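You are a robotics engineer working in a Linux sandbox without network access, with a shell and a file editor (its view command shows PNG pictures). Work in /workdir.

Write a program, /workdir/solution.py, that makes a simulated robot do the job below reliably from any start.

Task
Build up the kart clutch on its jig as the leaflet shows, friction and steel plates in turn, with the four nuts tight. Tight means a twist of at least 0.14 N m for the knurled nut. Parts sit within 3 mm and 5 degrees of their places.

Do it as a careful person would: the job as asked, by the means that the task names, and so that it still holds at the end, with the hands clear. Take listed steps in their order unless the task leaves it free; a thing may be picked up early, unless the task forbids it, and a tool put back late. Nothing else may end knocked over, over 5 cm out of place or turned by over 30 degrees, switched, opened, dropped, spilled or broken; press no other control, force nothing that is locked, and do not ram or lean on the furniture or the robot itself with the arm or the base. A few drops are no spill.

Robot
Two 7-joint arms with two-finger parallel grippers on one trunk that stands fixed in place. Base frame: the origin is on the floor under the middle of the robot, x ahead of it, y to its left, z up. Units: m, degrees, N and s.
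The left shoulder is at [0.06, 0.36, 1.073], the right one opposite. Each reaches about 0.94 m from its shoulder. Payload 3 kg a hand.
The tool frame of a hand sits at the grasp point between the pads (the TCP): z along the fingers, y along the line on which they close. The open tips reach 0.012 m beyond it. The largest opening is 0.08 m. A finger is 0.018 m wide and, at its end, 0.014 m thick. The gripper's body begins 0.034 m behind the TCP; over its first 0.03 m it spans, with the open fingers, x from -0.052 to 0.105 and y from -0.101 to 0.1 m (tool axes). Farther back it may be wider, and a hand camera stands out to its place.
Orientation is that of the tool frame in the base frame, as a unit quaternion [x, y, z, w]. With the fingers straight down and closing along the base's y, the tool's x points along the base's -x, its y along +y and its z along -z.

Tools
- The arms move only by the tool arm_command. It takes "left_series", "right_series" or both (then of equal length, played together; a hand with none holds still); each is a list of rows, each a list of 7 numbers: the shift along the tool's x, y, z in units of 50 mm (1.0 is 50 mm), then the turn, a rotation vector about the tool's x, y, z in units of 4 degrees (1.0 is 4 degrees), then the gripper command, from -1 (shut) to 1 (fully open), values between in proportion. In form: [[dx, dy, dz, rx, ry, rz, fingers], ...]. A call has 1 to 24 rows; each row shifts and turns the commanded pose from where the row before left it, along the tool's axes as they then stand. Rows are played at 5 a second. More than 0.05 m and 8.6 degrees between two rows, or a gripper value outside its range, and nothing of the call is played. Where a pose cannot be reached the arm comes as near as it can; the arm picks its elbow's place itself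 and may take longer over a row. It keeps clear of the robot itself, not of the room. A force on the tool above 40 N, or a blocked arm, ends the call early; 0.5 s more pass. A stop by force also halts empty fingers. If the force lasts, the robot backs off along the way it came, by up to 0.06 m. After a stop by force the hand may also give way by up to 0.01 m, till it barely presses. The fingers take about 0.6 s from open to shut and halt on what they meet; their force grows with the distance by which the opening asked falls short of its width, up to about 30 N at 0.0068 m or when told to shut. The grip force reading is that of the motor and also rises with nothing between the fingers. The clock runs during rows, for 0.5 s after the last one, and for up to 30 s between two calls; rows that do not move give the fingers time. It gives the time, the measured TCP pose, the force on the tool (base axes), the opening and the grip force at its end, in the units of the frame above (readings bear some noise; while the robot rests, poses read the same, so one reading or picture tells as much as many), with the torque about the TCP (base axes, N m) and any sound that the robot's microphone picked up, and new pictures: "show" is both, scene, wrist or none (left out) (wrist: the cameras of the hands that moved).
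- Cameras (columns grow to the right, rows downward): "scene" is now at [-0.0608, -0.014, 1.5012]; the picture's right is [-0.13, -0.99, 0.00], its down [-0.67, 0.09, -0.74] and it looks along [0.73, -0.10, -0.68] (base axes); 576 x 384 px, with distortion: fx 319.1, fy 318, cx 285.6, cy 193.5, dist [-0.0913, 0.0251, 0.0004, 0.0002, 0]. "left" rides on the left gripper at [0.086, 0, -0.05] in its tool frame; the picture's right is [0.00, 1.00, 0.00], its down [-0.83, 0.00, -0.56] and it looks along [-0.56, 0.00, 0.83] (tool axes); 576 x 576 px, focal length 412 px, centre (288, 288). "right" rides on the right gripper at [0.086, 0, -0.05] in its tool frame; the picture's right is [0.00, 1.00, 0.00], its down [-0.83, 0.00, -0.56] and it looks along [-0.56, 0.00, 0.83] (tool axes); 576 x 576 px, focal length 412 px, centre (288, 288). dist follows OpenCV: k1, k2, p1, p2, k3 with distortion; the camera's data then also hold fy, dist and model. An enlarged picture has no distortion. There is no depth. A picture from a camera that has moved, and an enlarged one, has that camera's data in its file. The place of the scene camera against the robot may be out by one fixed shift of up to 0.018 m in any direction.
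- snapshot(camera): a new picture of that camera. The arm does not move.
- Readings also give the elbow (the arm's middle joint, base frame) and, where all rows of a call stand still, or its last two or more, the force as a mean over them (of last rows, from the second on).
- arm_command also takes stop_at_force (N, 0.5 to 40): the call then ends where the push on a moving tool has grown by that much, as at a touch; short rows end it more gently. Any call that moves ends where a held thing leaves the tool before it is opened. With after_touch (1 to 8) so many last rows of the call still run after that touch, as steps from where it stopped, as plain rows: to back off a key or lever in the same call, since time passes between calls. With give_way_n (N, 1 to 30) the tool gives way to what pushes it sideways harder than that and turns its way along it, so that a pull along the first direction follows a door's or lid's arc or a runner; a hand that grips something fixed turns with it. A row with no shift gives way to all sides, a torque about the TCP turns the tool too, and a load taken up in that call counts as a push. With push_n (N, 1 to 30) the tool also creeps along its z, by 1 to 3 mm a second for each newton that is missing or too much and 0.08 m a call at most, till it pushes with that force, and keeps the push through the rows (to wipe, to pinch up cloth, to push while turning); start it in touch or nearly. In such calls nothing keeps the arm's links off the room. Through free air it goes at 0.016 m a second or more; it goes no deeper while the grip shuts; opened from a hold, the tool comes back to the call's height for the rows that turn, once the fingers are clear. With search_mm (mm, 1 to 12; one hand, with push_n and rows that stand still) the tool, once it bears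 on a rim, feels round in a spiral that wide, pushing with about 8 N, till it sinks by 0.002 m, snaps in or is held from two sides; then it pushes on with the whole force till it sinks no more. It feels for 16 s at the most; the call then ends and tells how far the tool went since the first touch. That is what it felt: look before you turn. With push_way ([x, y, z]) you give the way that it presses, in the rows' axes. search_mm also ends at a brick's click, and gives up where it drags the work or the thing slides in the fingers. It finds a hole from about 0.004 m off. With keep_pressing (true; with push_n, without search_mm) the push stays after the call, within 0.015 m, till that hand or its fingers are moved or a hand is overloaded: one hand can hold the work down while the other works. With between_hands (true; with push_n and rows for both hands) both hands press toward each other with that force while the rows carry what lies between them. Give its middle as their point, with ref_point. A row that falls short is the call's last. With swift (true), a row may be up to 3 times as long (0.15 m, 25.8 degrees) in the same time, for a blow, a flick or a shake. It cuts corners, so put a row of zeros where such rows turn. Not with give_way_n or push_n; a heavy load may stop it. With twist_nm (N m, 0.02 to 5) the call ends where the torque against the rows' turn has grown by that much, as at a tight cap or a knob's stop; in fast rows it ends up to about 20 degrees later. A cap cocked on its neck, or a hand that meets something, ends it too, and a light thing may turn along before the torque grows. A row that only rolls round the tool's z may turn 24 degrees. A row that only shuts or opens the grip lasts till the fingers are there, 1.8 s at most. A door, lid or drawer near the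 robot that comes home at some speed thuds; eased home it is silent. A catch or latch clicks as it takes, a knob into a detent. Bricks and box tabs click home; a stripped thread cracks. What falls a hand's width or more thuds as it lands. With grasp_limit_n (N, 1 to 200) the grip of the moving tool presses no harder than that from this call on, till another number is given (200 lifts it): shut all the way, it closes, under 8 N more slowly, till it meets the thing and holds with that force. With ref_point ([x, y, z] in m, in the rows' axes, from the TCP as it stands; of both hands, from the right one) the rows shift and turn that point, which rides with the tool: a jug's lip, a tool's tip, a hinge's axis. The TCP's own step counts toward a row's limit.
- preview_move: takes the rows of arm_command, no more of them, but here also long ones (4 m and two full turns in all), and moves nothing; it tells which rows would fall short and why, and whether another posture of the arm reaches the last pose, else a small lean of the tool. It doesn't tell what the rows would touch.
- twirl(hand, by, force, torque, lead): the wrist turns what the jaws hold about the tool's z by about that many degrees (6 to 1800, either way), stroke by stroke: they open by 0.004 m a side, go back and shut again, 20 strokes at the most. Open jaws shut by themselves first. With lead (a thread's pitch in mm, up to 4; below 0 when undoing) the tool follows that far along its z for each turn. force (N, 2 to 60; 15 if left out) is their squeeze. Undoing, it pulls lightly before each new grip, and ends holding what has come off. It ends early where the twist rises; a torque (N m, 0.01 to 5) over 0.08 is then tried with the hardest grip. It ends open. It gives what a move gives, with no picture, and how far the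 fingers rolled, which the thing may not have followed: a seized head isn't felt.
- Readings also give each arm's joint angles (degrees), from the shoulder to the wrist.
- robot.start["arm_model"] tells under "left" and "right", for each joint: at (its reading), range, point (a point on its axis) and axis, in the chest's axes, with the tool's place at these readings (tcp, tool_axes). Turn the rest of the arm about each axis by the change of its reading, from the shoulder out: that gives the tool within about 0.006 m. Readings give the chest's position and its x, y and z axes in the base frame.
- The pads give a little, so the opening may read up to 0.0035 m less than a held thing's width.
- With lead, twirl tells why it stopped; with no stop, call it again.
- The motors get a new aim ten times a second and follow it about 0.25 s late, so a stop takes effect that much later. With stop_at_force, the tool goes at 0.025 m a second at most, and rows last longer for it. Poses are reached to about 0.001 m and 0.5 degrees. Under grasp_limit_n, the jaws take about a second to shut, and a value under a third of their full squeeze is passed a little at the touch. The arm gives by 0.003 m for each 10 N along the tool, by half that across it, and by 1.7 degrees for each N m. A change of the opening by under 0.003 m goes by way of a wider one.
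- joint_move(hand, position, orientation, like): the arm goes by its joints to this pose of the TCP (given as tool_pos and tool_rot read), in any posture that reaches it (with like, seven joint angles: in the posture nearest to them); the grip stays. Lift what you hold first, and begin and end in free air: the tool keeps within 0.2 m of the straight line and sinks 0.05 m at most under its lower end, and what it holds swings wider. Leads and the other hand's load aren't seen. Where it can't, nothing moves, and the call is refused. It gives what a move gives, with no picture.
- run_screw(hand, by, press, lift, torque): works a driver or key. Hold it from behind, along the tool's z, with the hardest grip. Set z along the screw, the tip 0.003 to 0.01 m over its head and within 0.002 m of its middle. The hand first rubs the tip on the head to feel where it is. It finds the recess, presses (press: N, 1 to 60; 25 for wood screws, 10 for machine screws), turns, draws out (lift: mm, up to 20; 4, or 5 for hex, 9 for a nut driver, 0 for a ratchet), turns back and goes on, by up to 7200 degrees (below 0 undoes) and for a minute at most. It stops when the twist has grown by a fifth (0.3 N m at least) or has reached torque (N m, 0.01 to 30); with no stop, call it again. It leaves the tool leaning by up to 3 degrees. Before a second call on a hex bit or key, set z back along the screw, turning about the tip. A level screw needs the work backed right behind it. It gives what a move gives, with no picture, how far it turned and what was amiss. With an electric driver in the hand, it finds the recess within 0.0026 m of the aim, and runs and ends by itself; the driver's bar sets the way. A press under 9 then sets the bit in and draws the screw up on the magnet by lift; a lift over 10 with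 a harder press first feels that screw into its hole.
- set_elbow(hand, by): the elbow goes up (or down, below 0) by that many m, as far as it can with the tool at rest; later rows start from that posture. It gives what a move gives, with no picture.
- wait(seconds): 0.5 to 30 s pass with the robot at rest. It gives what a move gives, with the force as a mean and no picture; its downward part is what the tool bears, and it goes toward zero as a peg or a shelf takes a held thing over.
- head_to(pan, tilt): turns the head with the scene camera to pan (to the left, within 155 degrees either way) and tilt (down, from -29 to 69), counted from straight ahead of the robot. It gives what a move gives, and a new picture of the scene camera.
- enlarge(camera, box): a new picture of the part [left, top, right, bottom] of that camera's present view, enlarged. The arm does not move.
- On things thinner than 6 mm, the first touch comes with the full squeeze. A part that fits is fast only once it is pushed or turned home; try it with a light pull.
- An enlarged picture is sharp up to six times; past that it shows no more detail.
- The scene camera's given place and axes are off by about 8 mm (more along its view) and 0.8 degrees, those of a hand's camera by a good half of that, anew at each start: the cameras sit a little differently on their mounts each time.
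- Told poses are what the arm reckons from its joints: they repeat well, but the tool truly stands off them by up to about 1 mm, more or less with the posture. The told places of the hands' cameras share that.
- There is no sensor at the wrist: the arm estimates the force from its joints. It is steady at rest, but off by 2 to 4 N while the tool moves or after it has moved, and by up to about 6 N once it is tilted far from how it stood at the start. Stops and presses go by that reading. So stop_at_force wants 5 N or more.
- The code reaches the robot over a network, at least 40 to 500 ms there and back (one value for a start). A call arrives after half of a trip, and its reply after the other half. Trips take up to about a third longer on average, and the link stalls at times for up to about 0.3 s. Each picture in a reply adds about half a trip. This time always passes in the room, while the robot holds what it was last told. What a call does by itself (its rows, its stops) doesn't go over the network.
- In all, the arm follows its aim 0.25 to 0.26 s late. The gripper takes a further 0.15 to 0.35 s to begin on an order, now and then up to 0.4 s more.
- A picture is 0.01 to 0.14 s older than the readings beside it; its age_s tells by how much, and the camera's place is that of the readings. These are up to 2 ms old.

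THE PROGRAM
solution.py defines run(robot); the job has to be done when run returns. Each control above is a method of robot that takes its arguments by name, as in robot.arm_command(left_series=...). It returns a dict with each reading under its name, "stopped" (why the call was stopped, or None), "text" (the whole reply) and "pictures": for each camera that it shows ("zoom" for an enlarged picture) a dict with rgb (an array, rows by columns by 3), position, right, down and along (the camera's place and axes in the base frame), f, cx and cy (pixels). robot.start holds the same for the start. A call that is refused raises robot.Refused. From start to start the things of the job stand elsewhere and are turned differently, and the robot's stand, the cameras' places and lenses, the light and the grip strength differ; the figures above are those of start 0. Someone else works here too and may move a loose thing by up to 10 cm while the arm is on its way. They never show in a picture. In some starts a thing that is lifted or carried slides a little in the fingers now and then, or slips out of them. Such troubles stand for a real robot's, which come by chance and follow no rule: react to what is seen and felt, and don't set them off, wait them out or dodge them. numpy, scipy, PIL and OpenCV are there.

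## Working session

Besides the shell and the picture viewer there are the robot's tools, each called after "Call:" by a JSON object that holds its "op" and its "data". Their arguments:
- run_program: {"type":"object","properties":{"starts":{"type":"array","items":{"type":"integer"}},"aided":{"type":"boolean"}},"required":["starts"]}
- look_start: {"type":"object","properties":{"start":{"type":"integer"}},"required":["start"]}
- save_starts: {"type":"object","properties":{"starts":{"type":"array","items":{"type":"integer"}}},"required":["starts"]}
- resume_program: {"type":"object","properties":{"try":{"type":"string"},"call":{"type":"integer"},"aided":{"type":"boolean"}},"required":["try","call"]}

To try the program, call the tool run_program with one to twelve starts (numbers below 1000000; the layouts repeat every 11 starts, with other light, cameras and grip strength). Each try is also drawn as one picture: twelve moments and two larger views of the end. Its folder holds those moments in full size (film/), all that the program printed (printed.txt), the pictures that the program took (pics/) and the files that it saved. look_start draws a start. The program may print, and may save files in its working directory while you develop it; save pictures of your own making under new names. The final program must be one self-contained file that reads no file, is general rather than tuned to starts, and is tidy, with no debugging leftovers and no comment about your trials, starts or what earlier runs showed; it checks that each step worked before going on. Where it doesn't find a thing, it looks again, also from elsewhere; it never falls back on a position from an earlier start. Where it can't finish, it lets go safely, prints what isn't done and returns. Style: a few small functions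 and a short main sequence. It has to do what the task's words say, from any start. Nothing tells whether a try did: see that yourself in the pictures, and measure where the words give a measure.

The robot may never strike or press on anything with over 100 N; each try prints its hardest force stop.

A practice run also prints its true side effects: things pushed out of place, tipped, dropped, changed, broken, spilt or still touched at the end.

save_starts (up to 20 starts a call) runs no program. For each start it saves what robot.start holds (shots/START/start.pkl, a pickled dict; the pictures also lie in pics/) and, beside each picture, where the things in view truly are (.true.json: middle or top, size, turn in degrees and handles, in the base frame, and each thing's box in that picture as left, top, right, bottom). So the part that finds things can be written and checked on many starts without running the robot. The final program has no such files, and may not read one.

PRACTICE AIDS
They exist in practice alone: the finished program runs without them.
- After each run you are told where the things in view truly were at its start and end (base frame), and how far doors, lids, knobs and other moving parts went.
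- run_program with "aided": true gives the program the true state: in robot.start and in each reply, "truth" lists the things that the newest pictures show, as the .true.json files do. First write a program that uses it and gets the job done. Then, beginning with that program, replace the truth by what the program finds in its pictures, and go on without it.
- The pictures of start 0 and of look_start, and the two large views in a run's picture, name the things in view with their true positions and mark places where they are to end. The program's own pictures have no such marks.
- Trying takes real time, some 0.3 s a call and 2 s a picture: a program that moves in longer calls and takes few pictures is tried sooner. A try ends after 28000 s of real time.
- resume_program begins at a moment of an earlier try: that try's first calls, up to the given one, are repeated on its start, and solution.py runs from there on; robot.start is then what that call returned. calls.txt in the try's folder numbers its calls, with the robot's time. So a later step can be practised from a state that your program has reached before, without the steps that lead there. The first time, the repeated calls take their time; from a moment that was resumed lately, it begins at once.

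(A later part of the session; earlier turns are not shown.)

```bash
cd /workdir && cat src/c_vision.py
```

```text
# ---------------------------------------------------------------- seeing

class View:
    """A picture with the pose of its camera. `blind` lists what may hide things in it."""
    BINS = 12

    def __init__(self, picture, mount=np.eye(4), blind=()):
        self.told = np.eye(4)
        self.told[:3] = np.column_stack([picture["right"], picture["down"], picture["along"],
                                         1000 * np.array(picture["position"])])
        self.camera = self.told @ mount
        self.rgb, self.focal, self.blind = picture["rgb"], picture["f"], list(blind)
        self.centre = np.array([picture["cx"], picture["cy"]]) - 0.5
        smooth = cv2.GaussianBlur(np.sqrt(self.rgb.astype(np.float32) + 5), (0, 0), 1.0)
        self.slope = [cv2.Sobel(smooth, -1, dx, 1 - dx) / 8 for dx in (1, 0)]
        self.grain = 4 * np.median(np.sqrt((self.slope[0] ** 2 + self.slope[1] ** 2).sum(-1))) + 0.02
        self._maps = {}

    @property
    def eye(self):
        return self.camera[:3, 3]

    def behind(self, things):
        """The same view, with these things in the way too."""
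        view = copy.copy(self)
        view.blind = self.blind + list(things)
        return view

    def project(self, points):
        local = (points - self.eye) @ self.camera[:3, :3]
        return local[..., :2] / np.maximum(local[..., 2:], 1) * self.focal + self.centre

    def on_level(self, pixels, z):
        """Where the rays through pixels meet the level z."""
        plane = (np.asarray(pixels, float) - self.centre) / self.focal
        rays = np.concatenate([plane, np.ones_like(plane[..., :1])], -1) @ self.camera[:3, :3].T
        return self.eye + rays * (z - self.eye[2]) / np.minimum(rays[..., 2:], -1e-3)

    def inside(self, pixels):
        return ((pixels > 3) & (pixels < np.array(self.rgb.shape[1::-1]) - 4)).all(-1)

    def scale(self, point):
        """Pixels to the mm at a point."""
        return self.focal / max((point - self.eye) @ self.camera[:3, 2], 1)

    def across(self, pixels, normals):
        """How clearly an edge runs through each pixel, square to its normal: 0 to 1."""
        dx, dy = (sample(slope, pixels) for slope in self.slope)
        nx, ny = normals[..., :1], normals[..., 1:]
        clear = np.linalg.norm(dx * nx + dy * ny, axis=-1) - 0.7 * np.linalg.norm(dx * ny - dy * nx, axis=-1)
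        clear = np.maximum(clear, 0)
        return clear / (clear + self.grain)

    def edge_maps(self, slack):
        """For each direction, how clear an edge there is within `slack` pixels: 0 to 255."""
        slack = int(round(slack))
        if slack not in self._maps:
            if 0 not in self._maps:
                dx, dy = self.slope
                xx, xy, yy = (dx * dx).sum(-1), (dx * dy).sum(-1), (dy * dy).sum(-1)
                maps = []
                for cos, sin, _ in (heading(180 * k / self.BINS).astype(np.float32) for k in range(self.BINS)):
                    power = np.clip(cos * cos * xx + 2 * cos * sin * xy + sin * sin * yy, 0, xx + yy)
                    clear = np.maximum(np.sqrt(power) - 1.5 * np.sqrt(xx + yy - power), 0)
                    maps.append((255 * clear / (clear + self.grain)).astype(np.uint8))
                self._maps[0] = np.array(maps)
            disc = cv2.getStructuringElement(cv2.MORPH_ELLIPSE, (2 * slack + 1,) * 2)
            self._maps[slack] = np.array([cv2.blur(cv2.dilate(m, disc), (slack + 1 | 1,) * 2) for m in self._maps[0]])
        return self._maps[slack]


def sample(image, pixels):
    rows = pixels.reshape(len(pixels), -1, 2).astype(np.float32)
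    values = cv2.remap(image, rows[..., 0], rows[..., 1], cv2.INTER_LINEAR)
    return values.reshape(pixels.shape[:-1] + image.shape[2:])


def unhidden(view, shape, where, points):
    """Those of a part's points, given in its own frame, that nothing hides."""
    way = carry(inverse(where), view.eye) - points[:, :3]
    way /= np.linalg.norm(way, axis=1, keepdims=True)
    rays = points[:, None, :3] + way[:, None] * np.r_[1:12:1.0, 12:90:2.0, 90:170:6.0][:, None]
    hidden = (shape.distance(rays) < 0).any(1)
    for thing in view.blind:
        hidden |= (thing.distance(carry(where, rays)) < 0).any(1)
    return points[~hidden]


def edges_in_view(view, shape, where):
    """The edge points that show of a part at a pose, with the outlines of its rods."""
    eye, edges = carry(inverse(where), view.eye), list(shape.edges)
    for x, y, radius, bottom, top in shape.rods:
        offset = eye[:2] - (x, y)
        graze = np.degrees(np.arccos(radius / max(np.linalg.norm(offset), radius)))
        for side in (-1, 1):
            foot = np.array([x, y, 0]) + radius * heading(bearing_of(offset) + side * graze)
            edges.append(outline([foot + (0, 0, bottom), foot + (0, 0, top)], 8))
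    return unhidden(view, shape, where, np.vstack(edges))


def trace(view, edges, where):
    """The pixels of edge points and the normals of the edges in the picture."""
    pixels = view.project(carry(where, edges[:, :3]))
    way = view.project(carry(where, edges[:, :3] + 0.1 * edges[:, 3:])) - pixels
    return pixels, way[:, ::-1] * (1, -1) / (np.linalg.norm(way, axis=1, keepdims=True) + 1e-9)


def match(view, shape, where, shifts, step, count=250):
    """How well some `count` of a part's edge points show with its pose moved by each of the shifts."""
    edges = edges_in_view(view, shape, where)
    if len(edges) <= 10:
        return np.zeros(len(shifts))
    edges, maps = edges[::1 + len(edges) // count], view.edge_maps(0.6 * step * view.scale(where[:3, 3]))
    normals = trace(view, edges, where)[1]
    bins = np.round(np.arctan2(normals[:, 1], normals[:, 0]) / np.pi * view.BINS).astype(int) % view.BINS
    pixels = view.project(carry(where, edges[:, :3]) + shifts[:, None])
    seen = view.inside(pixels)
    column, row = np.moveaxis(np.where(seen[..., None], pixels + 0.5, 0).astype(int), -1, 0)
    return (maps[bins, row, column] * seen).sum(1) / 255 / np.maximum(seen.sum(1), 0.6 * len(edges))


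def search(views, shape, starts, shifts, step, count=250):
    """The part at the best of the start poses, each moved by each of the shifts, which lie about `step` apart."""
    scores = np.mean([[match(view, shape, start, shifts, step, count) for start in starts] for view in views], 0)
    start, shift = np.unravel_index(scores.argmax(), scores.shape)
    return Thing(shape, shifted(starts[start], shifts[shift]), scores.max())


def best(things):
    return max(things, key=lambda thing: thing.score, default=None)


def ranked(things):
    return sorted(things, key=lambda thing: -thing.score)


def edge_offsets(view, edges, where, reach):
    """For each edge point: its normal, how far along that the nearest edge lies, and how clear it is."""
    pixels, normals = trace(view, edges, where)
    steps = span(reach + 1, 0.5)
    clear = view.across(pixels[:, None] + steps[:, None] * normals[:, None], normals[:, None])
    left, middle, right = clear[:, :-2], clear[:, 1:-1], clear[:, 2:]
    peaks = middle * (middle >= left) * (middle > right) * np.exp(-0.5 * (steps[1:-1] / (0.7 * reach)) ** 2)
    pick = np.arange(len(edges)), peaks.argmax(1)
    fine = 0.25 * (left[pick] - right[pick]) / np.minimum(left[pick] - 2 * middle[pick] + right[pick], -1e-6)
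    weight = middle[pick] * (peaks[pick] > 0) * view.inside(pixels)
    return normals, steps[1:-1][pick[1]] + np.clip(fine, -0.5, 0.5), weight


def refine(views, shape, where, give, prior=None, start=0.8):
    """Fits a pose to the edges in the views. `give` is how far each of its six numbers may leave the prior."""
    prior = where if prior is None else prior
    stiffness = np.diag(1 / np.maximum(give, 1e-3) ** 2)
    for reach in start * np.array([1, 0.7, 0.5, 0.35, 0.3, 0.3]):
        spin = max(shape.spins, key=lambda angle: quality(views[0], shape, spun(where, angle)), default=0)
        where, prior = spun(where, spin), spun(prior, spin)
        off = np.r_[where[:3, 3] - prior[:3, 3], turn_of(where @ inverse(prior))]
        normal, right = stiffness.copy(), -stiffness @ off
        for view in views:
            edges, scale = edges_in_view(view, shape, where), view.scale(where[:3, 3])
            if len(edges) < 10:
                continue
            pixel_reach = max(reach * scale, 1.5)
            normals, offsets, weight = edge_offsets(view, edges, where, pixel_reach)
            here = view.project(carry(where, edges[:, :3]))
            slopes = np.stack([((view.project(carry(nudged(where, 0.01 * unit), edges[:, :3])) - here)
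                                * normals).sum(1) / 0.01 for unit in np.eye(6)], 1)
            weight = weight ** 2 / (1 + (2 * offsets / pixel_reach) ** 2) ** 2 / max(0.3 * scale, 1) ** 2
            normal += slopes.T @ (slopes * weight[:, None])
            right += slopes.T @ (offsets * weight)
        where = nudged(where, np.linalg.solve(normal, right))
    return Thing(shape, where, np.mean([quality(view, shape, where) for view in views]))


def quality(view, shape, where):
    """How much better the part's edges show at this pose than they would by chance: about 0 to 1."""
    edges = edges_in_view(view, shape, where)
    if len(edges) < 10:
        return 0.0
    pixels, normals = trace(view, edges, where)
    seen, slack = view.inside(pixels), max(0.2 * view.scale(where[:3, 3]), 0.6)
    near = pixels[:, None] + np.linspace(-slack, slack, 5)[:, None] * normals[:, None]
    clear = view.across(near, normals[:, None]).max(1)
    return float((clear * seen).sum() / max(seen.sum(), 0.6 * len(edges), 30))


def colour_mask(rgb, colour):
    red, green, blue = np.moveaxis(rgb.astype(np.float32) + 1, -1, 0)
    warm = (red > 1.25 * blue) & (red > 0.95 * green)
    bench = (2 * green > 1.12 * (red + blue)) & (green > red)
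    return {"blue": (blue > 1.25 * red) & (blue > 1.1 * green), "red": red > 2.2 * green,
            "yellow": warm & (red < 2.0 * green) & (green > 1.3 * blue), "brown": warm & (red > 1.2 * green),
            "grey": (np.maximum(red, blue) < 1.45 * np.minimum(red, blue)) & ~bench, "bench": bench}[colour]


def colour_share(view, colour, places, circles):
    """How much of the level circles (radius, height) round each of the places shows that colour."""
    points = np.vstack([ring(*circle, count=12)[:, :3] for circle in circles])
    pixels = view.project(np.reshape(places, (-1, 1, 3)) + points)
    return (colour_mask(sample(view.rgb, pixels), colour) & view.inside(pixels)).mean(1)


def coloured_circles(shape, where):
    """Level circles round the middle of a part, on which its colour shows."""
    if tilt_of(where) > 40:
        return [(min(shape.radius, shape.height) / 3, 0)]
    return [(radius, z - shape.height / 2) for radius, z in shape.face]


def shows_colour(view, thing):
    """Whether a part has the colour of its kind."""
    shape = thing.shape
    if tilt_of(thing.pose) > 40:
        return colour_share(view, shape.colour, thing.middle, coloured_circles(shape, thing.pose))[0] > 0.4
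    face = unhidden(view, shape, thing.pose, np.vstack([ring(*circle, count=50) for circle in shape.face]))
    pixels = view.project(carry(thing.pose, face[:, :3]))
    return len(face) > 2 and colour_mask(sample(view.rgb, pixels), shape.colour).mean() > 0.6


def search_step(shape):
    return 0.06 * shape.radius ** 0.8 + 0.4


def locate(view, shape, guess, reach):
    """The part within `reach` of the guess, at the same height and tilt but at any turn about its axis."""
    step, angles = search_step(shape), np.arange(0, shape.period or 1, 3.0)
    for turns, half, pitch in ((angles[::len(angles) // 3 + 1], reach, step), (angles, 2 * step, step / 2)):
        guess = search([view], shape, [spun(guess, turn) for turn in turns], lattice((half, half, 0), pitch), pitch).pose
    return refine([view], shape, guess, (9, 9, 0, 0, 0, 9 * bool(shape.period)), start=step)


def rough_fits(view, shape, at, reach, steepest):
    """Poses at any tilt up to the steepest in which a part may show within `reach` of a point, the best first."""
    step, pitch, found = 1.5 * search_step(shape), 9 if shape.large else 15, []
    shifts = (lattice((reach, reach, 0), step)[:, None] + lattice((0, 0, 12 * shape.large), 12)).reshape(-1, 3)
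    for tilt, spin in grid(np.arange(0, steepest + 1, pitch), np.arange(0, shape.period or 1, 15)):
        for way in np.linspace(0, 360, max(round(360 * heading(tilt)[1] / pitch), 1), endpoint=False):
            start = pose(at, tilt * heading(way)) @ level((0, 0, -shape.height / 2), spin)
            scores = match(view, shape, start, shifts, step, 60)
            found += [Thing(shape, shifted(start, shifts[k]), scores[k]) for k in np.argsort(-scores)[:3]]
    kept = []
    for thing in ranked(found):
        if len(kept) < 60 and all(np.linalg.norm(thing.middle - other.middle) > 2 * step
                                  or thing.pose[:3, 2] @ other.pose[:3, 2] < 0.9 for other in kept):
            kept.append(thing)
    return kept


def pin_down(views, shape, at, reach, steepest, known):
    """The best fit to the views of a part that lies within `reach` of a point, among the known things; or None."""
    def climb(thing, turn, step, depth):
        ray = (views[0].eye - thing.middle) / np.linalg.norm(views[0].eye - thing.middle)
        shifts = lattice((2 * step, 2 * step, 0), step)[:, None] + span(depth, step)[:, None] * ray
        turns = [turn * heading(way) for way in range(0, 360, 60)] + [(0, 0, turn), (0, 0, -turn)] * bool(shape.period)
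        starts = [thing.pose] + [tipped(thing.pose, way, shape.height / 2) for way in turns if turn]
        return search(views, shape, starts, shifts.reshape(-1, 3), step, 90)

    def is_clear(thing, by):
        points = carry(thing.pose, np.vstack(shape.edges)[::3, :3])
        return all(other.distance(points).min() > -by for other in known)

    step, turn = 1.5 * search_step(shape), 4.2 if shape.large else 7
    fits = [climb(thing, 0, step, 30) for thing in rough_fits(views[0], shape, at, reach, steepest)]
    fits = ranked(fit for fit in fits if is_clear(fit, 1.5 * step + 1))[:8]
    fits = [climb(climb(fit, turn, 0.6 * step, 2 * step), turn / 2, 0.35 * step, step) for fit in fits]
    views = [view.behind(known) for view in views]
    fits = [refine(views, shape, fit.pose, (3, 3, 3, 5, 5, 5), start=search_step(shape)) for fit in fits]
    found = best(fit for fit in fits if is_clear(fit, 1.5) and any(shows_colour(view, fit) for view in views))
    if found and tilt_of(found.pose) < 2:
        found.pose = level(found.pose[:3, 3], yaw_of(found.pose))
    return found


def spot(view, shape, rests, jig=None):
    """The parts of one kind that may be on the bench, or also on the jig, in one of the resting poses."""
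    step, found = 1.5 * search_step(shape), []
    circles, middle = coloured_circles(shape, rests[0]), Thing(shape, rests[0]).middle
    corners = view.on_level(grid([0, view.rgb.shape[1]], [0, view.rgb.shape[0]]), middle[2])[:, :2]
    low, high = np.maximum(corners.min(0), view.eye[:2] - 520), np.minimum(corners.max(0), view.eye[:2] + 520)
    for tile in grid(np.arange(low[0], high[0] + 35, 70), np.arange(low[1], high[1] + 35, 70), [0]):
        shifts = tile + lattice((35, 35, 0), step)
        colour = colour_share(view, shape.colour, middle + shifts, circles)
        shifts, colour = shifts[colour > 0.45], colour[colour > 0.45]
        if len(shifts):
            near = colour_share(view, "bench", rests[0][:3, 3] + shifts, [(shape.radius + 22, 0)]) > 0.2
            if jig:
                near |= np.linalg.norm((shifts - jig.pose[:3, 3])[:, :2], axis=1) < 90
            for start in [shifted(rest, tile) for rest in rests if near.any()]:
                scores = match(view, shape, start, shifts[near] - tile, step, 90) * (0.3 + colour[near])
                found += [Thing(shape, shifted(start, shifts[near][k] - tile), scores[k]) for k in np.argsort(-scores)[:30]]
    things = []
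    for thing in ranked(found):
        if thing.score > 0.35 and all(np.linalg.norm(thing.middle - other.middle) > 1.3 * shape.radius for other in things):
            things.append(thing)

    def settle(guess):
        fits = [locate(view, shape, guess, 1.5 * step), refine([view], shape, guess, (9, 9, 0, 0, 0, 0), start=step)]
        for fit in fits:
            fit.score *= 0.4 + 0.6 * colour_share(view, shape.colour, fit.middle, circles)[0]
        return best(fits)

    return [settle(thing.pose) for thing in things[:KIT[shape] + 2]]


def rails_under(view, plate):
    """The wooden rails on which a plate lies."""
    bars = grid(span(66, 2), (-30, 30), [0])
    frames = [level(plate.pose[:3, 3], yaw) for yaw in range(0, 180, 2)]
    bare = [colour_mask(sample(view.rgb, view.project(carry(frame, bars))), "bench").mean() for frame in frames]
    return Thing(RAILS, raised(frames[np.argmin(bare)], -RAILS.height))


def label_corners(view, z):
    """The corner pixels of the jig's yellow label, in the order of LABEL, and its rough pose; or None."""
    red, green, blue = np.moveaxis(view.rgb.astype(np.float32), -1, 0)
    mask = (green > 1.45 * blue + 8) & (red > 0.92 * green) & (red < 1.4 * green)
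    for contour in cv2.findContours(mask.astype(np.uint8), cv2.RETR_EXTERNAL, cv2.CHAIN_APPROX_NONE)[0]:
        if len(contour) < 60 or not view.inside(contour[:, 0]).all():
            continue
        box = cv2.minAreaRect(view.on_level(contour[:, 0], z)[:, :2].astype(np.float32))
        if abs(max(box[1]) - 90) < 12 and abs(min(box[1]) - 13.5) < 5:
            loop = np.c_[cv2.boxPoints(box), np.full(4, z)]
            long = max(np.diff(loop[:3], axis=0), key=np.linalg.norm)
            axes = level(loop.mean(0), wrap(bearing_of(long) - 90, 180))
            order = np.argsort((carry(inverse(axes), loop)[:, :2] > 0) @ (2, 1))
            return sharpen_corners(view, view.project(loop))[order], axes
    return None


def sharpen_corners(view, corners):
    """Moves the sides of a bright four-sided patch onto its edges."""
    bright = cv2.GaussianBlur(view.rgb[..., :2].astype(np.float32).sum(-1), (0, 0), 0.7)
    for reach in (5, 3, 2):
        sides, steps = [], span(reach, 0.25)
        for a, b in zip(corners, np.roll(corners, -1, 0)):
            inward = (b - a)[::-1] * (1, -1) / np.linalg.norm(b - a)
            inward *= np.sign((corners.mean(0) - a) @ inward)
            points = a + (b - a) * np.linspace(0.15, 0.85, 40)[:, None]
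            rise = np.gradient(sample(bright, points[:, None] + steps[:, None] * inward), axis=1)
            rise = np.maximum(rise - 0.5 * rise.max(1, keepdims=True), 0) + 1e-9
            points += (rise @ steps / rise.sum(1))[:, None] * inward
            dx, dy, x, y = cv2.fitLine(points.astype(np.float32), cv2.DIST_HUBER, 0.3, 0.01, 0.01).ravel().astype(float)
            sides.append(np.cross((x, y, 1), (x + dx, y + dy, 1)))
        crossings = np.cross(np.roll(sides, 1, 0), sides)
        corners = crossings[:, :2] / crossings[:, 2:]
    return corners


def solve_mount(sightings, label, doubt):
    """How the camera truly sits on its mount, the label's pose (known to `doubt` mm) and each sighting's misfit."""
    def misfit(x):
        corners, rows = carry(level(x[6:9], x[9]), LABEL), []
        for view, pixels in sightings:
            local = carry(inverse(view.told @ pose(x[:3], x[3:6])), corners)
            rows.append((local[:, :2] - (pixels - view.centre) / view.focal * local[:, 2:]).ravel())
        return np.array(rows)

    def cost(x):
        return np.r_[misfit(x).ravel() / 0.15, x[:3] / 5, x[3:6] / 0.8, (x[6:9] - label[:3, 3]) / doubt]

    x = least_squares(cost, np.r_[np.zeros(6), label[:3, 3], yaw_of(label)], loss="soft_l1").x
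    return pose(x[:3], x[3:6]), level(x[6:9], x[9]), np.sqrt((misfit(x) ** 2).mean(1))
```

```bash
cd /workdir && cat src/d_arm.py src/e_bench.py
```

```text
# ---------------------------------------------------------------- the arms

DOWN = pose(turn=(0, 180, 0))
TIP = 12.0            # how far the fingertips reach beyond the TCP
FINGER = 14.0         # the thickness of a fingertip
STRETCH = 712.0       # the longest distance from shoulder to wrist that is asked of an arm
PARKED = [-16, -17, 0, 141, 0, 56, -16]  # joint angles


def tool_pose(at, yaw, lean=0.0):
    """Fingers down at `at`, with the camera looking along `yaw` and the fingers leaning that way."""
    return level(at, yaw) @ pose(turn=(0, -lean, 0)) @ DOWN


def hand_boxes(gap):
    """Fingers, body, camera and housing as boxes in the tool frame."""
    boxes = [((-21, -101, -64), (21, 101, -34)), ((-31, -101, -100), (31, 101, -64)),
             ((-53, -18, -75), (-25, 18, -34)), ((70, -16, -75), (105, 16, -36))]
    for side in (-1, 1):
        for half_width, inner, outer, back, front in ((9, 0, FINGER, -7, TIP), (10, 7, 20, -20, -7), (11, 7, 27, -34, -20)):
            near, far = sorted(side * (gap / 2 + np.array([inner, outer])))
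            boxes.append(((-half_width, near, back), (half_width, far, front)))
    return boxes


def hand_points(gap):
    return np.vstack([grid(*(np.linspace(a, b, 2 + int((b - a) / 5)) for a, b in zip(low[:2], high[:2])), [high[2]])
                      for low, high in hand_boxes(gap)])


def hand_depth(tool):
    """How far the open hand reaches below its TCP."""
    return -(hand_points(80) @ tool[2, :3]).min()


class Arm:
    def __init__(self, robot, side):
        self.robot, self.side, self.reply = robot, side, robot.start
        self.sign = 1 if side == "left" else -1
        shoulder = robot.start["arm_model"][side]["point"][0]
        self.shoulder = 1000 * (np.array(shoulder) + robot.start["chest position"])
        whole = View(robot.start["pictures"][side])
        self.camera, self.focal, self.pixels = inverse(self.pose) @ whole.told, whole.focal, len(whole.rgb)
        self.mount = np.eye(4)
        self.asked_gap = 80.0

    def reading(self, name):
        return np.array(self.reply[f"{self.side}_{name}"], float)

    @property
    def pose(self):
        return pose(1000 * self.reading("tool_pos"), Rotation.from_quat(self.reading("tool_rot")).as_rotvec(degrees=True))

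    @property
    def gap(self):
        return 1000 * float(self.reading("grip_width"))

    @property
    def force(self):
        return self.reading("wrist_force")

    def azimuth(self, point):
        return bearing_of(point - self.shoulder)

    def wrist_turn(self, tool):
        """The tool's yaw, counted from the middle of the range of the last joint."""
        return wrap(yaw_of(tool @ DOWN) - self.azimuth(tool[:3, 3]) + 47 * self.sign)

    def slack(self, tool):
        """How much further the arm could stretch at this pose."""
        offset = carry(tool, (0, 0, -207)) - self.shoulder
        along = offset @ tool[:3, 2]
        return STRETCH - np.hypot(along, np.sqrt(offset @ offset - along ** 2) - 88)

    def reaches(self, tool):
        return self.slack(tool) >= 0 and abs(self.wrist_turn(tool)) < 150

    def path(self, goal, speed):
        """Poses from here to the goal, one for each row, with the wrist turning the way that it can."""
        ends = []
        for tool in (self.pose, goal):
            yaw = self.wrist_turn(tool) + self.azimuth(tool[:3, 3]) - 47 * self.sign
            ends.append(np.r_[tool[:3, 3], turn_of(tool @ DOWN @ level((0, 0, 0), -yaw))[:2], yaw])
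        change = ends[1] - ends[0]
        rows = max(np.linalg.norm(change[:3]) / (speed / 5), np.linalg.norm(change[3:]) / min(7.8, speed / 12))
        steps = [0.4, 0.8] + [1.0] * int(np.ceil(rows - 2.4)) + [0.8, 0.4] if rows > 2 else [1.0] * int(rows + 1)
        stages = ends[0] + np.outer(np.r_[0, np.cumsum(steps)] / sum(steps), change)
        return [pose(s[:3], (*s[3:5], 0)) @ level((0, 0, 0), s[5]) @ DOWN for s in stages]

    def play(self, poses, gaps=None, **options):
        """Goes through the poses, one for each row after the first. Tells whether a stop that was asked for came."""
        gaps = np.clip(gaps or [self.asked_gap] * (len(poses) - 1), 0, 80).tolist()
        steps = [inverse(a) @ b for a, b in zip(poses, poses[1:])]
        rows = [[*(step[:3, 3] / 50).tolist(), *(turn_of(step) / 4).tolist(), gap / 40 - 1] for step, gap in zip(steps, gaps)]
        self.asked_gap = gaps[-1]
        for first in range(0, len(rows), 24):
            self.reply = self.robot.arm_command(**{f"{self.side}_series": rows[first:first + 24]}, **options)
            why = self.reply["stopped"]
            if why and ("left the tool" in why or not options.keys() - {"swift"}):
                raise Setback(f"the {self.side} arm was {why}")
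            if why:
                return True
        return False

    def move(self, goal, speed=230.0, settle=0, **options):
        """Goes straight to the goal at `speed` mm/s. Tells whether a stop that was asked for came."""
        stopped = self.play(self.path(goal, speed) + [goal] * settle, **options)
        if not stopped and np.linalg.norm(self.pose[:3, 3] - goal[:3, 3]) > 15:
            raise Setback(f"the {self.side} arm fell short")
        return stopped

    def feel(self, goal):
        """Goes gently toward the goal, as far as it can without pushing."""
        return self.move(goal, settle=2, stop_at_force=6)

    def line_up(self, goal):
        """Goes gently to the goal, and comes again from a little higher if the tool ends beside it."""
        for tries_left in (2, 1, 0):
            if self.feel(goal) or apart(self.pose, goal) < 0.7 or not tries_left:
                return
            note("line up", self.pose[:3, 3] - goal[:3, 3])
            self.move(raised(goal, 4), 60)

    def take_posture(self, angles):
        """Brings the joints near to these angles, with the tool where it is."""
        self.reply = self.robot.joint_move(hand=self.side, position=self.reading("tool_pos").tolist(),
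                                           orientation=self.reading("tool_rot").tolist(), like=angles)

    def set_gap(self, gap):
        self.play([self.pose] * 2, [gap])

    def look(self, at=None, size=0.0):
        """A picture of the hand's camera: the whole view, or one enlarged to `size` mm round a point."""
        fingers = Shape("fingers", 0, 0, [], [block(*box) for box in hand_boxes(self.gap)[4:]])
        if at is None:
            picture = self.robot.snapshot(camera=self.side)["pictures"][self.side]
        else:
            local = carry(inverse(self.pose @ self.camera @ self.mount), at)
            zoom, limit = self.focal / max(local[2], 30), self.pixels
            half = int(np.clip(zoom * size / 2, limit / 12, limit / 2))
            u, v = np.clip(zoom * local[:2] + limit / 2, half, limit - half).astype(int).tolist()
            picture = self.robot.enlarge(camera=self.side, box=[u - half, v - half, u + half, v + half])["pictures"]["zoom"]
        return View(picture, self.mount, [Thing(fingers, self.pose)])

    def close_up(self, thing, margin):
        return self.look(thing.middle, 2.3 * thing.shape.radius + thing.shape.height / 2 + margin)

    def viewpoint(self, at, yaw, lean, distance, aside=0.0):
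        """A pose in reach that shows a point from at least that distance, `aside` degrees over the picture's middle."""
        turn = tool_pose((0, 0, 0), self.azimuth(at) + yaw, lean)
        for extra in range(0, 400, 10):
            tool = shifted(turn, at - carry(turn @ self.camera @ pose(turn=(aside, 0, 0)), (0, 0, distance + extra)))
            if self.reaches(tool):
                return tool
        return None


# ---------------------------------------------------------------- the bench

BENCH_HEIGHT = 740.0  # a first guess, until the label has been measured
LABEL_VIEWS = {"right": [(0, 15, 230, 0), (-80, 0, 200, 0), (-10, 0, 150, 12), (0, -10, 300, 15), (70, 0, 200, -8),
                         (150, -10, 220, 0)],
               "left": [(-50, 10, 300, -15), (0, 20, 240, 0), (0, 0, 300, -12), (50, 10, 300, -15)]}
FARTHEST = 925.0      # from a shoulder, for a part that can still be fetched
STATIONS = [[(-205, -300, 0, 0), (-205, 0, 0, 0), (-205, 300, 0, 0)],
            [(-170, 170, 50, -8), (-130, -90, -40, -8), (-130, -330, 35, -8)]]


class Bench:
    """The two arms and what is known of the things before them."""

    def __init__(self, robot):
        self.left, self.right = Arm(robot, "left"), Arm(robot, "right")
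        self.z, self.jig, self.label = BENCH_HEIGHT, None, None
        self.loose, self.built, self.stands, self.views = [], [], [], []

    def safe_height(self):
        """A height over the top of everything."""
        return max([thing.top for thing in self.loose + self.built] + [self.z + HUB.height]) + 10

    def travel(self, arm, goal, below=0.0, **options):
        """Goes up, across and down to the goal. `below` is how far a load reaches under the TCP."""
        here = arm.pose
        high = self.safe_height() + max(below, hand_depth(here), hand_depth(goal))
        if high > here[2, 3] + 3:
            arm.move(raised(here, high - here[2, 3]), 150)
        if high > goal[2, 3] + 3:
            arm.move(raised(goal, high - goal[2, 3]))
        arm.move(goal, 230 if goal[2, 3] > high - 3 else 120, **options)

    def park(self, arm):
        """Takes an arm out of the way and undoes the drift of its joints toward their limits."""
        self.travel(arm, tool_pose((480, 480 * arm.sign, self.z + 300), 0), below=70)
        arm.take_posture(PARKED)

    def find_label(self):
        for y in (-150, -400, 100):
            self.right.move(tool_pose((630, y, self.z + 260), 0))
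            found = label_corners(self.right.look(), self.z + LABEL_ON_JIG[2])
            if found:
                return found[1]
        raise Setback("the jig was not found")

    def sight_label(self, arm):
        """Views of the label from all round, each with the pixels of its corners."""
        at, sightings = self.label[:3, 3], []
        for extra in (0, 60):
            for yaw, lean, distance, aside in LABEL_VIEWS[arm.side]:
                tool = arm.viewpoint(at, yaw, lean, distance + extra, aside)
                if tool is not None:
                    arm.move(tool, settle=2)
                    view = arm.look(at, 125)
                    found = label_corners(view, at[2])
                    sightings += [(view, found[0])] if found else []
            if len(sightings) >= len(LABEL_VIEWS[arm.side]) - 1 and np.median(solve_mount(sightings, self.label, 30)[2]) < 0.3:
                return sightings
        raise Setback(f"the {arm.side} camera could not be calibrated")

    def feel_height(self, jig):
        """The height of the bench, from a light touch on top of the jig's shaft."""
        arm, touch = self.right, tool_pose(carry(jig, (0, 6, SHAFT.height + TIP)), 0)
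        arm.asked_gap = 0
        arm.move(raised(touch, 30))
        arm.move(raised(touch, 6), 60, settle=2)
        felt = arm.feel(raised(touch, -7))
        z = arm.pose[2, 3] - TIP - SHAFT.height
        note("felt", felt, z, jig[2, 3], arm.force)
        arm.move(raised(touch, 30), 100)
        arm.asked_gap = 80
        return z if felt and abs(z - jig[2, 3]) < 4 else jig[2, 3]

    def measure_jig(self):
        """Calibrates the right camera and finds the jig's shaft."""
        arm, views = self.right, []
        self.label = self.find_label()
        sightings = self.sight_label(arm)
        arm.mount, self.label, _ = solve_mount(sightings, self.label, 30)
        self.z = self.feel_height(self.label @ pose(-LABEL_ON_JIG))
        self.label[2, 3] = self.z + LABEL_ON_JIG[2]
        arm.mount, self.label, misfit = solve_mount(sightings, self.label, (30, 30, 0.05))
        note("calibration", arm.mount[:3, 3], turn_of(arm.mount), self.label[:3, 3], yaw_of(self.label), misfit)
        guess = self.label @ pose(-LABEL_ON_JIG)
        for yaw in (60, 0):
            arm.move(tool_pose(carry(guess, (-10, 0, 110)), yaw), settle=2)
            views.append(arm.look(carry(guess, (0, 0, 35)), 70))
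        found = search(views[-1:], JIG, [guess], lattice((4, 4, 0), 0.5), 0.5)
        self.jig = refine(views, JIG, found.pose, (9, 9, 0.3, 0, 0, 0.2))
        note("jig", self.jig.pose[:3, 3], yaw_of(self.jig.pose), self.jig.score, guess[:3, 3])
        if self.jig.score < 0.35:
            raise Setback("the jig's shaft was not found")

    def calibrate_left(self):
        self.park(self.right)
        self.left.mount = solve_mount(self.sight_label(self.left), self.label, 1.0)[0]
        self.park(self.left)

    def lacks(self, shape):
        return sum(thing.shape is shape for thing in self.loose + self.built) < KIT[shape]

    def survey(self, wanted=None, stations=STATIONS[0], strays=()):
        """Looks over the bench and lists the loose parts. A wanted kind is also sought fallen over or on the jig."""
        self.right.asked_gap, self.views = 80, []
        for x, y, yaw, lean in stations:
            self.travel(self.right, tool_pose((*self.jig.pose[:2, 3] + (x, y), self.z + 260), yaw, lean), settle=1)
            self.views.append(self.right.look())
        known, self.loose = self.loose, list(strays)
        seen = [thing for shape in filter(self.lacks, KIT) for view in self.views
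                for thing in spot(view, shape, [level((0, 0, self.z + shape.stand))])]
        keep_survey(self, seen)
        for old in known:
            unseen = not any(view.inside(view.project(old.middle)) for view in self.views)
            if self.lacks(old.shape) and (unseen or any(thing.score > 0.3 and old.matches(thing) for thing in seen)):
                self.loose.append(old)
        for thing in self.worth_a_look(seen, heaped=False):
            if wanted or thing.promise < 0.6:
                thing = self.examine(thing.shape, thing.middle, 20)
            if thing and (thing.score > 0.52 or not wanted) and self.has_room(thing, heaped=False):
                self.loose.append(thing)
        if wanted and self.lacks(wanted):
            self.loose += self.hunt(wanted)
        note("survey", len(self.loose) + len(self.built), [(t.shape.name[-6:], *t.pose[:2, 3].round().astype(int).tolist(), round(float(t.score), 2)) for t in self.loose])

    def hunt(self, shape):
        """A list with the likeliest stray part of that kind, wherever and however it lies; empty if none shows."""
        yaws = range(0, 180 if shape.topples == 90 else 360, 15)
        rests = [[level((0, 0, self.z + height))] for height in (0, 15)]
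        rests += [[shape.resting((0, 0, self.z + 3), yaw, shape.topples) for yaw in yaws]] * bool(shape.topples)
        seen = [thing for poses in rests for view in self.views for thing in spot(view, shape, poses, self.jig)]
        keep_survey(self, seen)
        top = max([thing.pose[2, 3] + min(thing.shape.height, 20) for thing in self.built], default=self.z + 22)
        places = [(np.r_[self.jig.pose[:2, 3], min(top, self.z + 80) + shape.height / 2], 60)]
        places += [(thing.middle, 20) for thing in self.worth_a_look(seen, heaped=True)]
        found = []
        for at, reach in places[:8]:
            thing = self.examine(shape, at, reach)
            if thing and self.has_room(thing, heaped=True):
                found.append(thing)
                if thing.score > 0.6:
                    break
        return ranked(found)[:1]

    def worth_a_look(self, seen, heaped):
        """Yields those of the parts seen that may be ones that are still lacking, the likeliest first."""
        tried = []
        for thing in sorted(seen, key=lambda thing: -thing.promise):
            near = any(np.linalg.norm((thing.middle - arm.shoulder)[:2]) < FARTHEST for arm in (self.left, self.right))
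            if thing.score > 0.28 and near and self.lacks(thing.shape) and self.has_room(thing, heaped):
                if not any(thing.shape is other.shape and apart(thing.pose, other.pose) < 12 for other in tried):
                    tried.append(thing)
                    yield thing

    def has_room(self, thing, heaped):
        """Whether none of the known things could account for this one. In a heap, large parts may overlap others."""
        def clashes(other):
            radii = thing.shape.radius + other.shape.radius
            return apart(thing.pose, other.pose) < radii * (0.2 if heaped and radii > 50 else 0.8)

        return (not any(map(clashes, self.loose)) and (heaped or apart(thing.pose, self.jig.pose) > 80)
                and all(np.linalg.norm(thing.pose[:3, 3] - other.pose[:3, 3]) > 5 for other in self.built))

    def examine(self, shape, at, reach):
        """The part that lies within `reach` of a point, from close looks from two sides; None if there is none."""
        arm, views = self.right, []
        size = 2.2 * (shape.radius + reach) + shape.height / 2
        distance = 1.2 * (self.safe_height() + 70 - at[2]) + shape.radius + reach / 2
        for angles in ([(0, 0), (0, 15), (0, 30)], [(50, 0), (50, 12), (35, 28), (-35, 20)]):
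            tools = [arm.viewpoint(at, yaw, lean, distance) for yaw, lean in angles]
            for tool in [tool for tool in tools if tool is not None][:1]:
                self.travel(arm, tool, settle=2)
                views.append(arm.look(at, size))
        found = []
        for steepest in (0, 105 if shape.topples else 45):
            if views and not any(thing.score > 0.6 for thing in found):
                found += filter(None, [pin_down(views, shape, at, reach, steepest, [self.jig, *self.built])])
        [keep(view, found, at=at, reach=reach, shape=shape.name, known=[pack(t) for t in [self.jig, *self.built]]) for view in views]
        note("examined", *([desc(best(found)), best(found).middle - at, truth(arm, shape, best(found))] if found else [shape.name, at, "none", truth(arm, shape)]), len(views), len(found))
        return best(thing for thing in found if thing.score > 0.45)

    def note_stands(self):
        """Lists what the parts are laid out on."""
        for thing in self.loose:
            if thing.shape.stand:
                small = Thing(STAND, level((*thing.pose[:2, 3], self.z)))
                self.stands.append(rails_under(self.view_of(thing.pose), thing) if thing.shape.large else small)

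    def view_of(self, where):
        return min(self.views, key=lambda view: apart(view.camera, where))

    def find(self, shape):
        """The loose parts of that kind, or only one that lies on the jig. Looks again, from elsewhere, if none is known."""
        for stations in (None, *STATIONS):
            if stations:
                self.survey(shape, stations)
            things = sorted((thing for thing in self.loose if thing.shape is shape),
                            key=lambda thing: apart(thing.pose, self.jig.pose))
            if things and apart(things[0].pose, self.jig.pose) < 65 + shape.radius:
                return things[:1]
            if things:
                return sorted(things, key=lambda thing: np.linalg.norm(thing.pose[:2, 3] - self.right.shoulder[:2]))
        raise Missing(f"no {shape.name} was found")

    def free_places(self, thing):
        """Where a part could be set down: the empty rails if it is a plate, and the nearest spots of bare bench."""
        shape, others = thing.shape, [other for other in self.loose if other is not thing]

        def free(place):
            return (np.linalg.norm(place[:2, 3] - self.right.shoulder[:2]) < 785
                    and apart(place, self.jig.pose) > 140 + shape.radius / 2 and apart(place, thing.pose) > 20
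                    and all(apart(place, other.pose) > shape.radius + other.shape.radius + 18 for other in others))

        def bare(place):
            circles = [(share * (shape.radius + 12), 0) for share in (0.3, 0.6, 0.8, 1)]
            return all(colour_share(self.view_of(place), "bench", place[:3, 3], [circle])[0] > 0.9 for circle in circles)

        rails = [raised(stand.pose, RAILS.height) for stand in self.stands if stand.shape is RAILS and shape.stand > 10]
        spots = [level(at, yaw_of(thing.pose)) for at in grid(span(280, 20), span(440, 20), [0]) + self.jig.pose[:3, 3]]
        spots = sorted(filter(free, spots), key=lambda place: apart(place, thing.pose))
        return list(filter(free, rails)), list(itertools.islice(filter(bare, spots), 30))
```

```bash
cd /workdir && cat src/f_handling.py
```

```text
# ---------------------------------------------------------------- taking and placing

@dataclass
class Grip:
    """How a kind of part is held. Heights count from its underside."""
    width: float         # the opening of the fingers on it
    tip: float           # the height of the fingertips
    middle: float        # the height of the middle of the contact
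    yaw: float = 0.0     # the tool's yaw against the part's
    at: tuple = (0, 0)   # where on the part, seen from above
    room: float = 12.0   # how much wider the fingers stand before they grip; below 0 for a grip from inside
    doubt: float = 2.5   # how far the opening may differ from the width

    def tool(self, lean):
        """The tool's pose in the part's frame."""
        cos, sin, _ = heading(lean)
        rise = self.tip + TIP * cos + 9 * abs(sin)
        return level((*self.at, 0), self.yaw) @ tool_pose(((self.middle - rise) * sin / cos, 0, rise), 0, lean)


GRIPS = {SLEEVE: Grip(24.2, 5, 12), BASKET: Grip(5.8, 27, 37, yaw=22.5, at=58.8 * heading(-67.5)[:2], room=15),
         WASHER: Grip(34.5, -1, 1.5), HUB: Grip(64.5, 25, 34, yaw=45), FRICTION: Grip(53, -2, 1.5, room=-11, doubt=5),
         STEEL: Grip(52, -2, 1, room=-13, doubt=5), PUSHER: Grip(8.6, 13, 17), BEARING: Grip(24.8, 1.5, 5),
         PRESSURE: Grip(33.4, 6.5, 12), SPRING: Grip(16, 14, 21, room=10), NUT: Grip(20.5, 2, 7, room=10)}
FAR_GRIPS = {SLEEVE: [GRIPS[SLEEVE], Grip(24.2, 11.5, 15, room=10)],
             HUB: [Grip(9.5, 25, 35, yaw=yaw, at=POSTS[0], room=10) for yaw in (15, 45, 75)],
             FRICTION: [GRIPS[FRICTION], Grip(15, -3, 1.5, yaw=22.5, at=47.1 * heading(-67.5)[:2], room=10)],
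             STEEL: [GRIPS[STEEL], Grip(18, -3, 1, yaw=22.5, at=44.5 * heading(-67.5)[:2], room=10)],
             PRESSURE: [Grip(33.4, 6.5, 12, yaw=yaw) for yaw in range(0, 90, 15)]}
LEANS, FAR_LEANS = (0, 4, 7, 10, 14, 18), (0, 7, 14, 21, 28, 35, -14, -21, -28, -35, -42)
OFFSETS = [(0, 0), (0, 0), (-0.7, 0), (0.7, 0), (0, 0.7), (0, -0.7), (-1.4, 0), (1.4, 0)]  # ahead and aside, for each try
SIDE_LEANS = (50, 60, 75)  # between the fingers and the axis of a part that lies on its side


@dataclass
class Plan:
    """How a part is to be moved: with what grip, from which pose and to which."""
    arm: Arm
    thing: Thing
    grip: Grip
    lean: float
    start: np.ndarray
    end: np.ndarray
    merit: float
    rough: bool = False  # whether the part may sit in the fingers in any way


def clearance(points, things):
    near = [thing for thing in things
            if np.linalg.norm(points[:, :2] - thing.pose[:2, 3], axis=1).min() < thing.shape.radius + 10]
    return min([thing.distance(points).min() for thing in near], default=10.0)


def merit_of(bench, arm, thing, where, grip, lean, future=()):
    """How well the hand gets at a part in this pose; None if it does not."""
    tool, hand = where @ grip.tool(lean), hand_points(grip.width + max(grip.room, 0))
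    points = carry(raised(tool, 2), hand)
    lowest, body = points[:, 2].min() - 2 - bench.z, points[hand[:, 2] < -25, 2].min() - bench.z
    if not arm.reaches(tool) or lowest < -4 or body < (16 if tilt_of(where) < 3 else 6):
        return None
    room = clearance(points, [other for other in (*bench.loose, *bench.built, bench.jig, *future) if other is not thing])
    soft = clearance(points, [stand for stand in bench.stands if stand.shape is RAILS or apart(stand.pose, where) > 30])
    comfort = min(arm.slack(tool), 20) / 6 - abs(arm.wrist_turn(tool) - 47 * arm.sign) / 120 - abs(tool[2, 1]) * 10
    return min(room, 6) + min(soft, 3) + 2 * min(lowest, 0) + comfort if room > 0 else None


def best_of(poses, *grasp):
    """The pose that is best gripped, with its merit; None if there is none."""
    bench, arm, thing, *rest = grasp
    options = [(merit_of(bench, arm, thing, where, *rest), where) for where in poses]
    return max((option for option in options if option[0] is not None), key=lambda option: option[0], default=None)


def alike(shape, where):
    """The poses at which a part looks the same."""
    start = where if shape.period or tilt_of(where) < 1 else spun(where, bearing_of(-where[2, :2]))
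    return [spun(start, angle) for angle in np.arange(0, 360, shape.period or 15)]


def make_plan(bench, arms, things, end, grips, leans, start=None):
    """The best way of taking one of the parts to the end pose, from where it lies or from `start`; or None."""
    plans = []
    for arm, thing, grip, lean in itertools.product(arms, things, grips, leans):
        take = best_of(alike(thing.shape, thing.pose if start is None else start), bench, arm, thing, grip, lean)
        put = take and best_of(alike(thing.shape, end), bench, arm, thing, grip, lean)
        if put:
            merit = take[0] + put[0] - abs(lean) / (5 if grip.room > 0 and grip.tip > -1 else 1.5) - 20 * any(grip.at)
            plans.append(Plan(arm, thing, grip, lean, take[1], put[1], merit))
    return max(plans, key=lambda plan: plan.merit, default=None)


def holds(arm):
    """Whether something keeps the fingers from going all the way."""
    return 2.5 < arm.gap < 76 and abs(arm.gap - arm.asked_gap) > 2.5


def hover(bench, plan):
    """Goes over the part and corrects the plan's start by a last look at it."""
    arm, thing, shape = plan.arm, plan.thing, plan.thing.shape
    tool = plan.start @ plan.grip.tool(plan.lean)
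    arm.asked_gap = min(2 * shape.radius + 25, 80)
    height = max(max(other.top for other in bench.loose) + 8, thing.top + 30) + hand_depth(tool)
    bench.travel(arm, raised(tool, height - tool[2, 3]), settle=2)
    view = arm.close_up(thing, 16).behind(bench.built)
    found = locate(view, shape, thing.pose, 6)
    keep(view, [found]); note("hover", desc(found), found.pose[:3, 3] - thing.pose[:3, 3], truth(arm, shape))
    if found.score < 0.42:
        raise Setback(f"the {shape.name} is not where it was")
    turn = yaw_of(inverse(found.pose) @ thing.pose)
    plan.start = spun(found.pose, turn - (wrap(turn, shape.period) if shape.period else 0)) @ inverse(thing.pose) @ plan.start


def pick(bench, plan):
    """Grips the part. Returns its pose in the tool frame."""
    arm, shape, grip = plan.arm, plan.thing.shape, plan.grip
    note("PICK", shape.name, arm.side, "lean", plan.lean, "merit", plan.merit, "yaws", *[round(yaw_of(w @ grip.tool(plan.lean) @ DOWN)) for w in (plan.start, plan.end)], "tilt", tilt_of(plan.thing.pose), "rough" * plan.rough, grip.width)
    try:
        hover(bench, plan)
    finally:
        bench.loose.remove(plan.thing)
    tool = plan.start @ grip.tool(plan.lean)
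    up = (0, 0, 1) - tool[2, 1] * tool[:3, 1]
    arm.asked_gap = grip.width + grip.room
    arm.line_up(shifted(tool, up * (plan.thing.top + 4 + TIP - tool[2, 3])))
    arm.feel(tool)
    if arm.pose[2, 3] > tool[2, 3] + 3.5:
        raise Setback(f"the fingers met something beside the {shape.name}")
    arm.set_gap(0 if grip.room > 0 else 80)
    note("shut", arm.gap, arm.reading("gripper_force"), arm.pose[:3, 3] - tool[:3, 3], arm.force)
    if not holds(arm) or abs(arm.gap - grip.width) > grip.doubt:
        arm.set_gap(grip.width + grip.room)
        raise Setback(f"the fingers missed the {shape.name}")
    held = inverse(arm.pose) @ plan.start
    held[1, 3] = inverse(grip.tool(plan.lean))[1, 3]
    return held


def look_in_hand(plan, held):
    """A picture of the part in the fingers, where it may have slid or tipped, and the part as it shows there."""
    arm, shape, guess = plan.arm, plan.thing.shape, plan.arm.pose @ held
    if not holds(arm):
        raise Setback(f"the {shape.name} slipped out of the fingers")
    view, fits = arm.close_up(Thing(shape, guess), 22), []
    for tip in (0, -4, 4, -9, 9, -15, 15):
        prior = nudged(guess, np.r_[0, 0, 0, tip * arm.pose[:3, 1]])
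        found = search([view], shape, [prior], lattice((0.6, 0.6, 8), 0.3), 0.3).pose
        fits.append(refine([view], shape, found, (0.9, 0.9, 2.5, 2, 2, 2 * bool(shape.period)), prior, 0.6))
        if fits[0].score > 0.52:
            break
    seen = max(fits, key=lambda fit: fit.score + 0.04 * (fit is fits[0]))
    keep(view, [seen]); note("in hand", desc(seen), seen.pose[:3, 3] - guess[:3, 3], turn_of(seen.pose @ inverse(guess)), truth(arm, shape))
    if seen.score < 0.33:
        raise Setback(f"the {shape.name} sits badly in the fingers")
    return view, seen


def aim(bench, view, end, guide):
    """The end pose, set right by where the shaft or stud under it shows in the picture."""
    guess = level((*end[:2, 3], bench.z), yaw_of(bench.jig.pose))
    found = search([view], guide, [guess], lattice((2.2, 2.2, 0), 0.25), 0.25).pose
    found = refine([view], guide, found, (0.8, 0.8, 0.35, 0, 0, 0), guess, 0.5)
    note("aim", guide.name, found.score, found.pose[:3, 3] - guess[:3, 3])
    return shifted(end, (found.pose[:3, 3] - guess[:3, 3]) * (found.score > 0.4))


def bring_over(bench, plan, held, where):
    tool = where @ inverse(held)
    bench.travel(plan.arm, raised(tool, bench.safe_height() - where[2, 3]), tool[2, 3] - where[2, 3], settle=2)


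def lower(bench, plan, held, entry, slack, guide):
    """Carries the part over and lowers it to within `slack` of the end pose. `entry` is where it must be in line."""
    arm = plan.arm
    for ahead, aside in OFFSETS:
        bring_over(bench, plan, held, plan.end)
        view, seen = look_in_hand(plan, held)
        held = inverse(arm.pose) @ seen.pose
        offset = carry(level((0, 0, 0), yaw_of(arm.pose @ DOWN)), (ahead, aside, 0))
        tool = shifted(aim(bench, view.behind([seen]), plan.end, guide) if guide else plan.end, offset) @ inverse(held)
        arm.line_up(raised(tool, entry + 2))
        arm.feel(raised(tool, -0.5))
        note("lowered", arm.pose[:3, 3] - tool[:3, 3], arm.force)
        if arm.pose[2, 3] < tool[2, 3] + slack and holds(arm):
            return held
    raise Setback(f"the {plan.thing.shape.name} did not go into its place")


def let_go(plan, gap=None):
    plan.arm.set_gap(gap or plan.grip.width + plan.grip.room)
    plan.arm.move(raised(plan.arm.pose, 45), 120)
    plan.arm.set_gap(80)


def back_off(arm):
    """Frees the fingers from whatever they are still on, and rises."""
    if holds(arm):
        arm.set_gap(arm.gap + (5 if arm.asked_gap < arm.gap else -11))
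    arm.asked_gap = arm.gap
    arm.move(raised(arm.pose, 30), 100)


def set_down(bench, plan, held, where):
    bring_over(bench, plan, held, where)
    plan.arm.feel(raised(where @ inverse(held), -2))


def transfer(bench, plan, entry, slack, guide=None):
    """Takes the part and lowers it to the plan's end, still held. If that fails, it is put back where it lay."""
    held = pick(bench, plan)
    try:
        return set_down(bench, plan, held, plan.end) if plan.rough else lower(bench, plan, held, entry, slack, guide)
    except Setback:
        if holds(plan.arm):
            set_down(bench, plan, held, plan.start)
            let_go(plan)
        raise


def relay_plan(bench, thing, end, leans):
    """The best way, with either hand, to a place from where the right hand can build the part in; or None."""
    grip, arms = GRIPS[thing.shape], [bench.left, bench.right]
    for places in bench.free_places(thing):
        useful = (place for place in places if make_plan(bench, [bench.right], [thing], end, [grip], leans, place))
        plans = (make_plan(bench, arms, [thing], place, FAR_GRIPS.get(thing.shape, [grip]), FAR_LEANS) for place in useful)
        plans = list(itertools.islice(filter(None, plans), 3))
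        if plans:
            return max(plans, key=lambda plan: plan.merit - apart(plan.start, plan.end) / 150)
    return None


def side_grip(shape, lean):
    """A grip on the middle of a part that lies on its side, as deep as the surface under it allows."""
    cos, sin, _ = heading(lean)
    depth = min((shape.radius - 1 - 9 * cos) / sin, 7)
    return Grip(GRIPS[shape].width, shape.height / 2 - depth * cos - 9 * sin, shape.height / 2, room=10)


def righting_plan(bench, thing):
    """A way to take a part that lies on its side and to set it down so steeply that it falls on its end; or None."""
    shape, places = thing.shape, bench.free_places(thing)[1][:12]
    axis, steep = bearing_of(thing.pose[:2, 2]), 0.75 * bearing_of((shape.height / 2, shape.radius))
    starts = [shape.resting(thing.middle - (0, 0, shape.radius), yaw, 90) for yaw in (axis, axis + 180)]
    ends = [shape.resting(place[:3, 3], yaw, steep) for place in places for yaw in (-60, 0, 60)]
    for arm, lean in itertools.product((bench.right, bench.left), SIDE_LEANS):
        grip = side_grip(shape, lean)
        take = best_of(starts, bench, arm, thing, grip, lean)
        put = take and best_of(ends, bench, arm, thing, grip, lean)
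        if put:
            return Plan(arm, thing, grip, lean, take[1], put[1], take[0] + put[0])
    return None


def rough_plan(bench, thing):
    """A way to take a small part just as it lies to a free place, with its top turned toward the robot; or None."""
    arm, depth, plans = bench.right, thing.extent((0, 0, 1)), []
    for yaw, aside, tip, lean in itertools.product(range(0, 360, 10), (0, -4, 4), (1, 0.7 * depth), (0, 14)):
        across = heading(yaw + 90)
        grip = Grip(2 * thing.extent(across), tip, depth, at=(aside, 0), room=6, doubt=15)
        start, along = level(thing.middle - (0, 0, depth), yaw), abs(thing.pose[:3, 2] @ across)
        merit = merit_of(bench, arm, thing, start, grip, lean)
        if merit is not None:
            plans.append(Plan(arm, thing, grip, lean, start, start, merit - 12 * along * (1.1 - along) - abs(aside) / 2 - tip / 4, True))
    places = bench.free_places(thing)[1][:12]
    for turn, plan in itertools.product((180, 135, 225, 0), sorted(plans, key=lambda plan: -plan.merit)[:4]):
        yaw = yaw_of(plan.start) + turn - bearing_of(thing.pose[:2, 2])
        put = best_of([level(place[:3, 3], yaw) for place in places], bench, arm, thing, plan.grip, plan.lean)
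        if put:
            return replace(plan, end=put[1])
    return None


def rearrange(bench, thing, end, leans):
    """Stands up or brings nearer a part that the right hand cannot build in from how it lies."""
    fallen = tilt_of(thing.pose) > 65
    plan = righting_plan(bench, thing) if fallen else relay_plan(bench, thing, end, leans)
    plan = plan or (not thing.shape.large and rough_plan(bench, thing))
    if not plan:
        raise Setback(f"the {thing.shape.name} is out of reach")
    if plan.arm is bench.left:
        bench.park(bench.right)
    try:
        transfer(bench, plan, 3, 3)
        let_go(plan)
    finally:
        if plan.arm is bench.left:
            bench.park(bench.left)
    moved = Thing(thing.shape, plan.end)
    bench.loose += filter(None, [bench.examine(moved.shape, moved.middle, 25) if fallen or plan.rough else moved])
```

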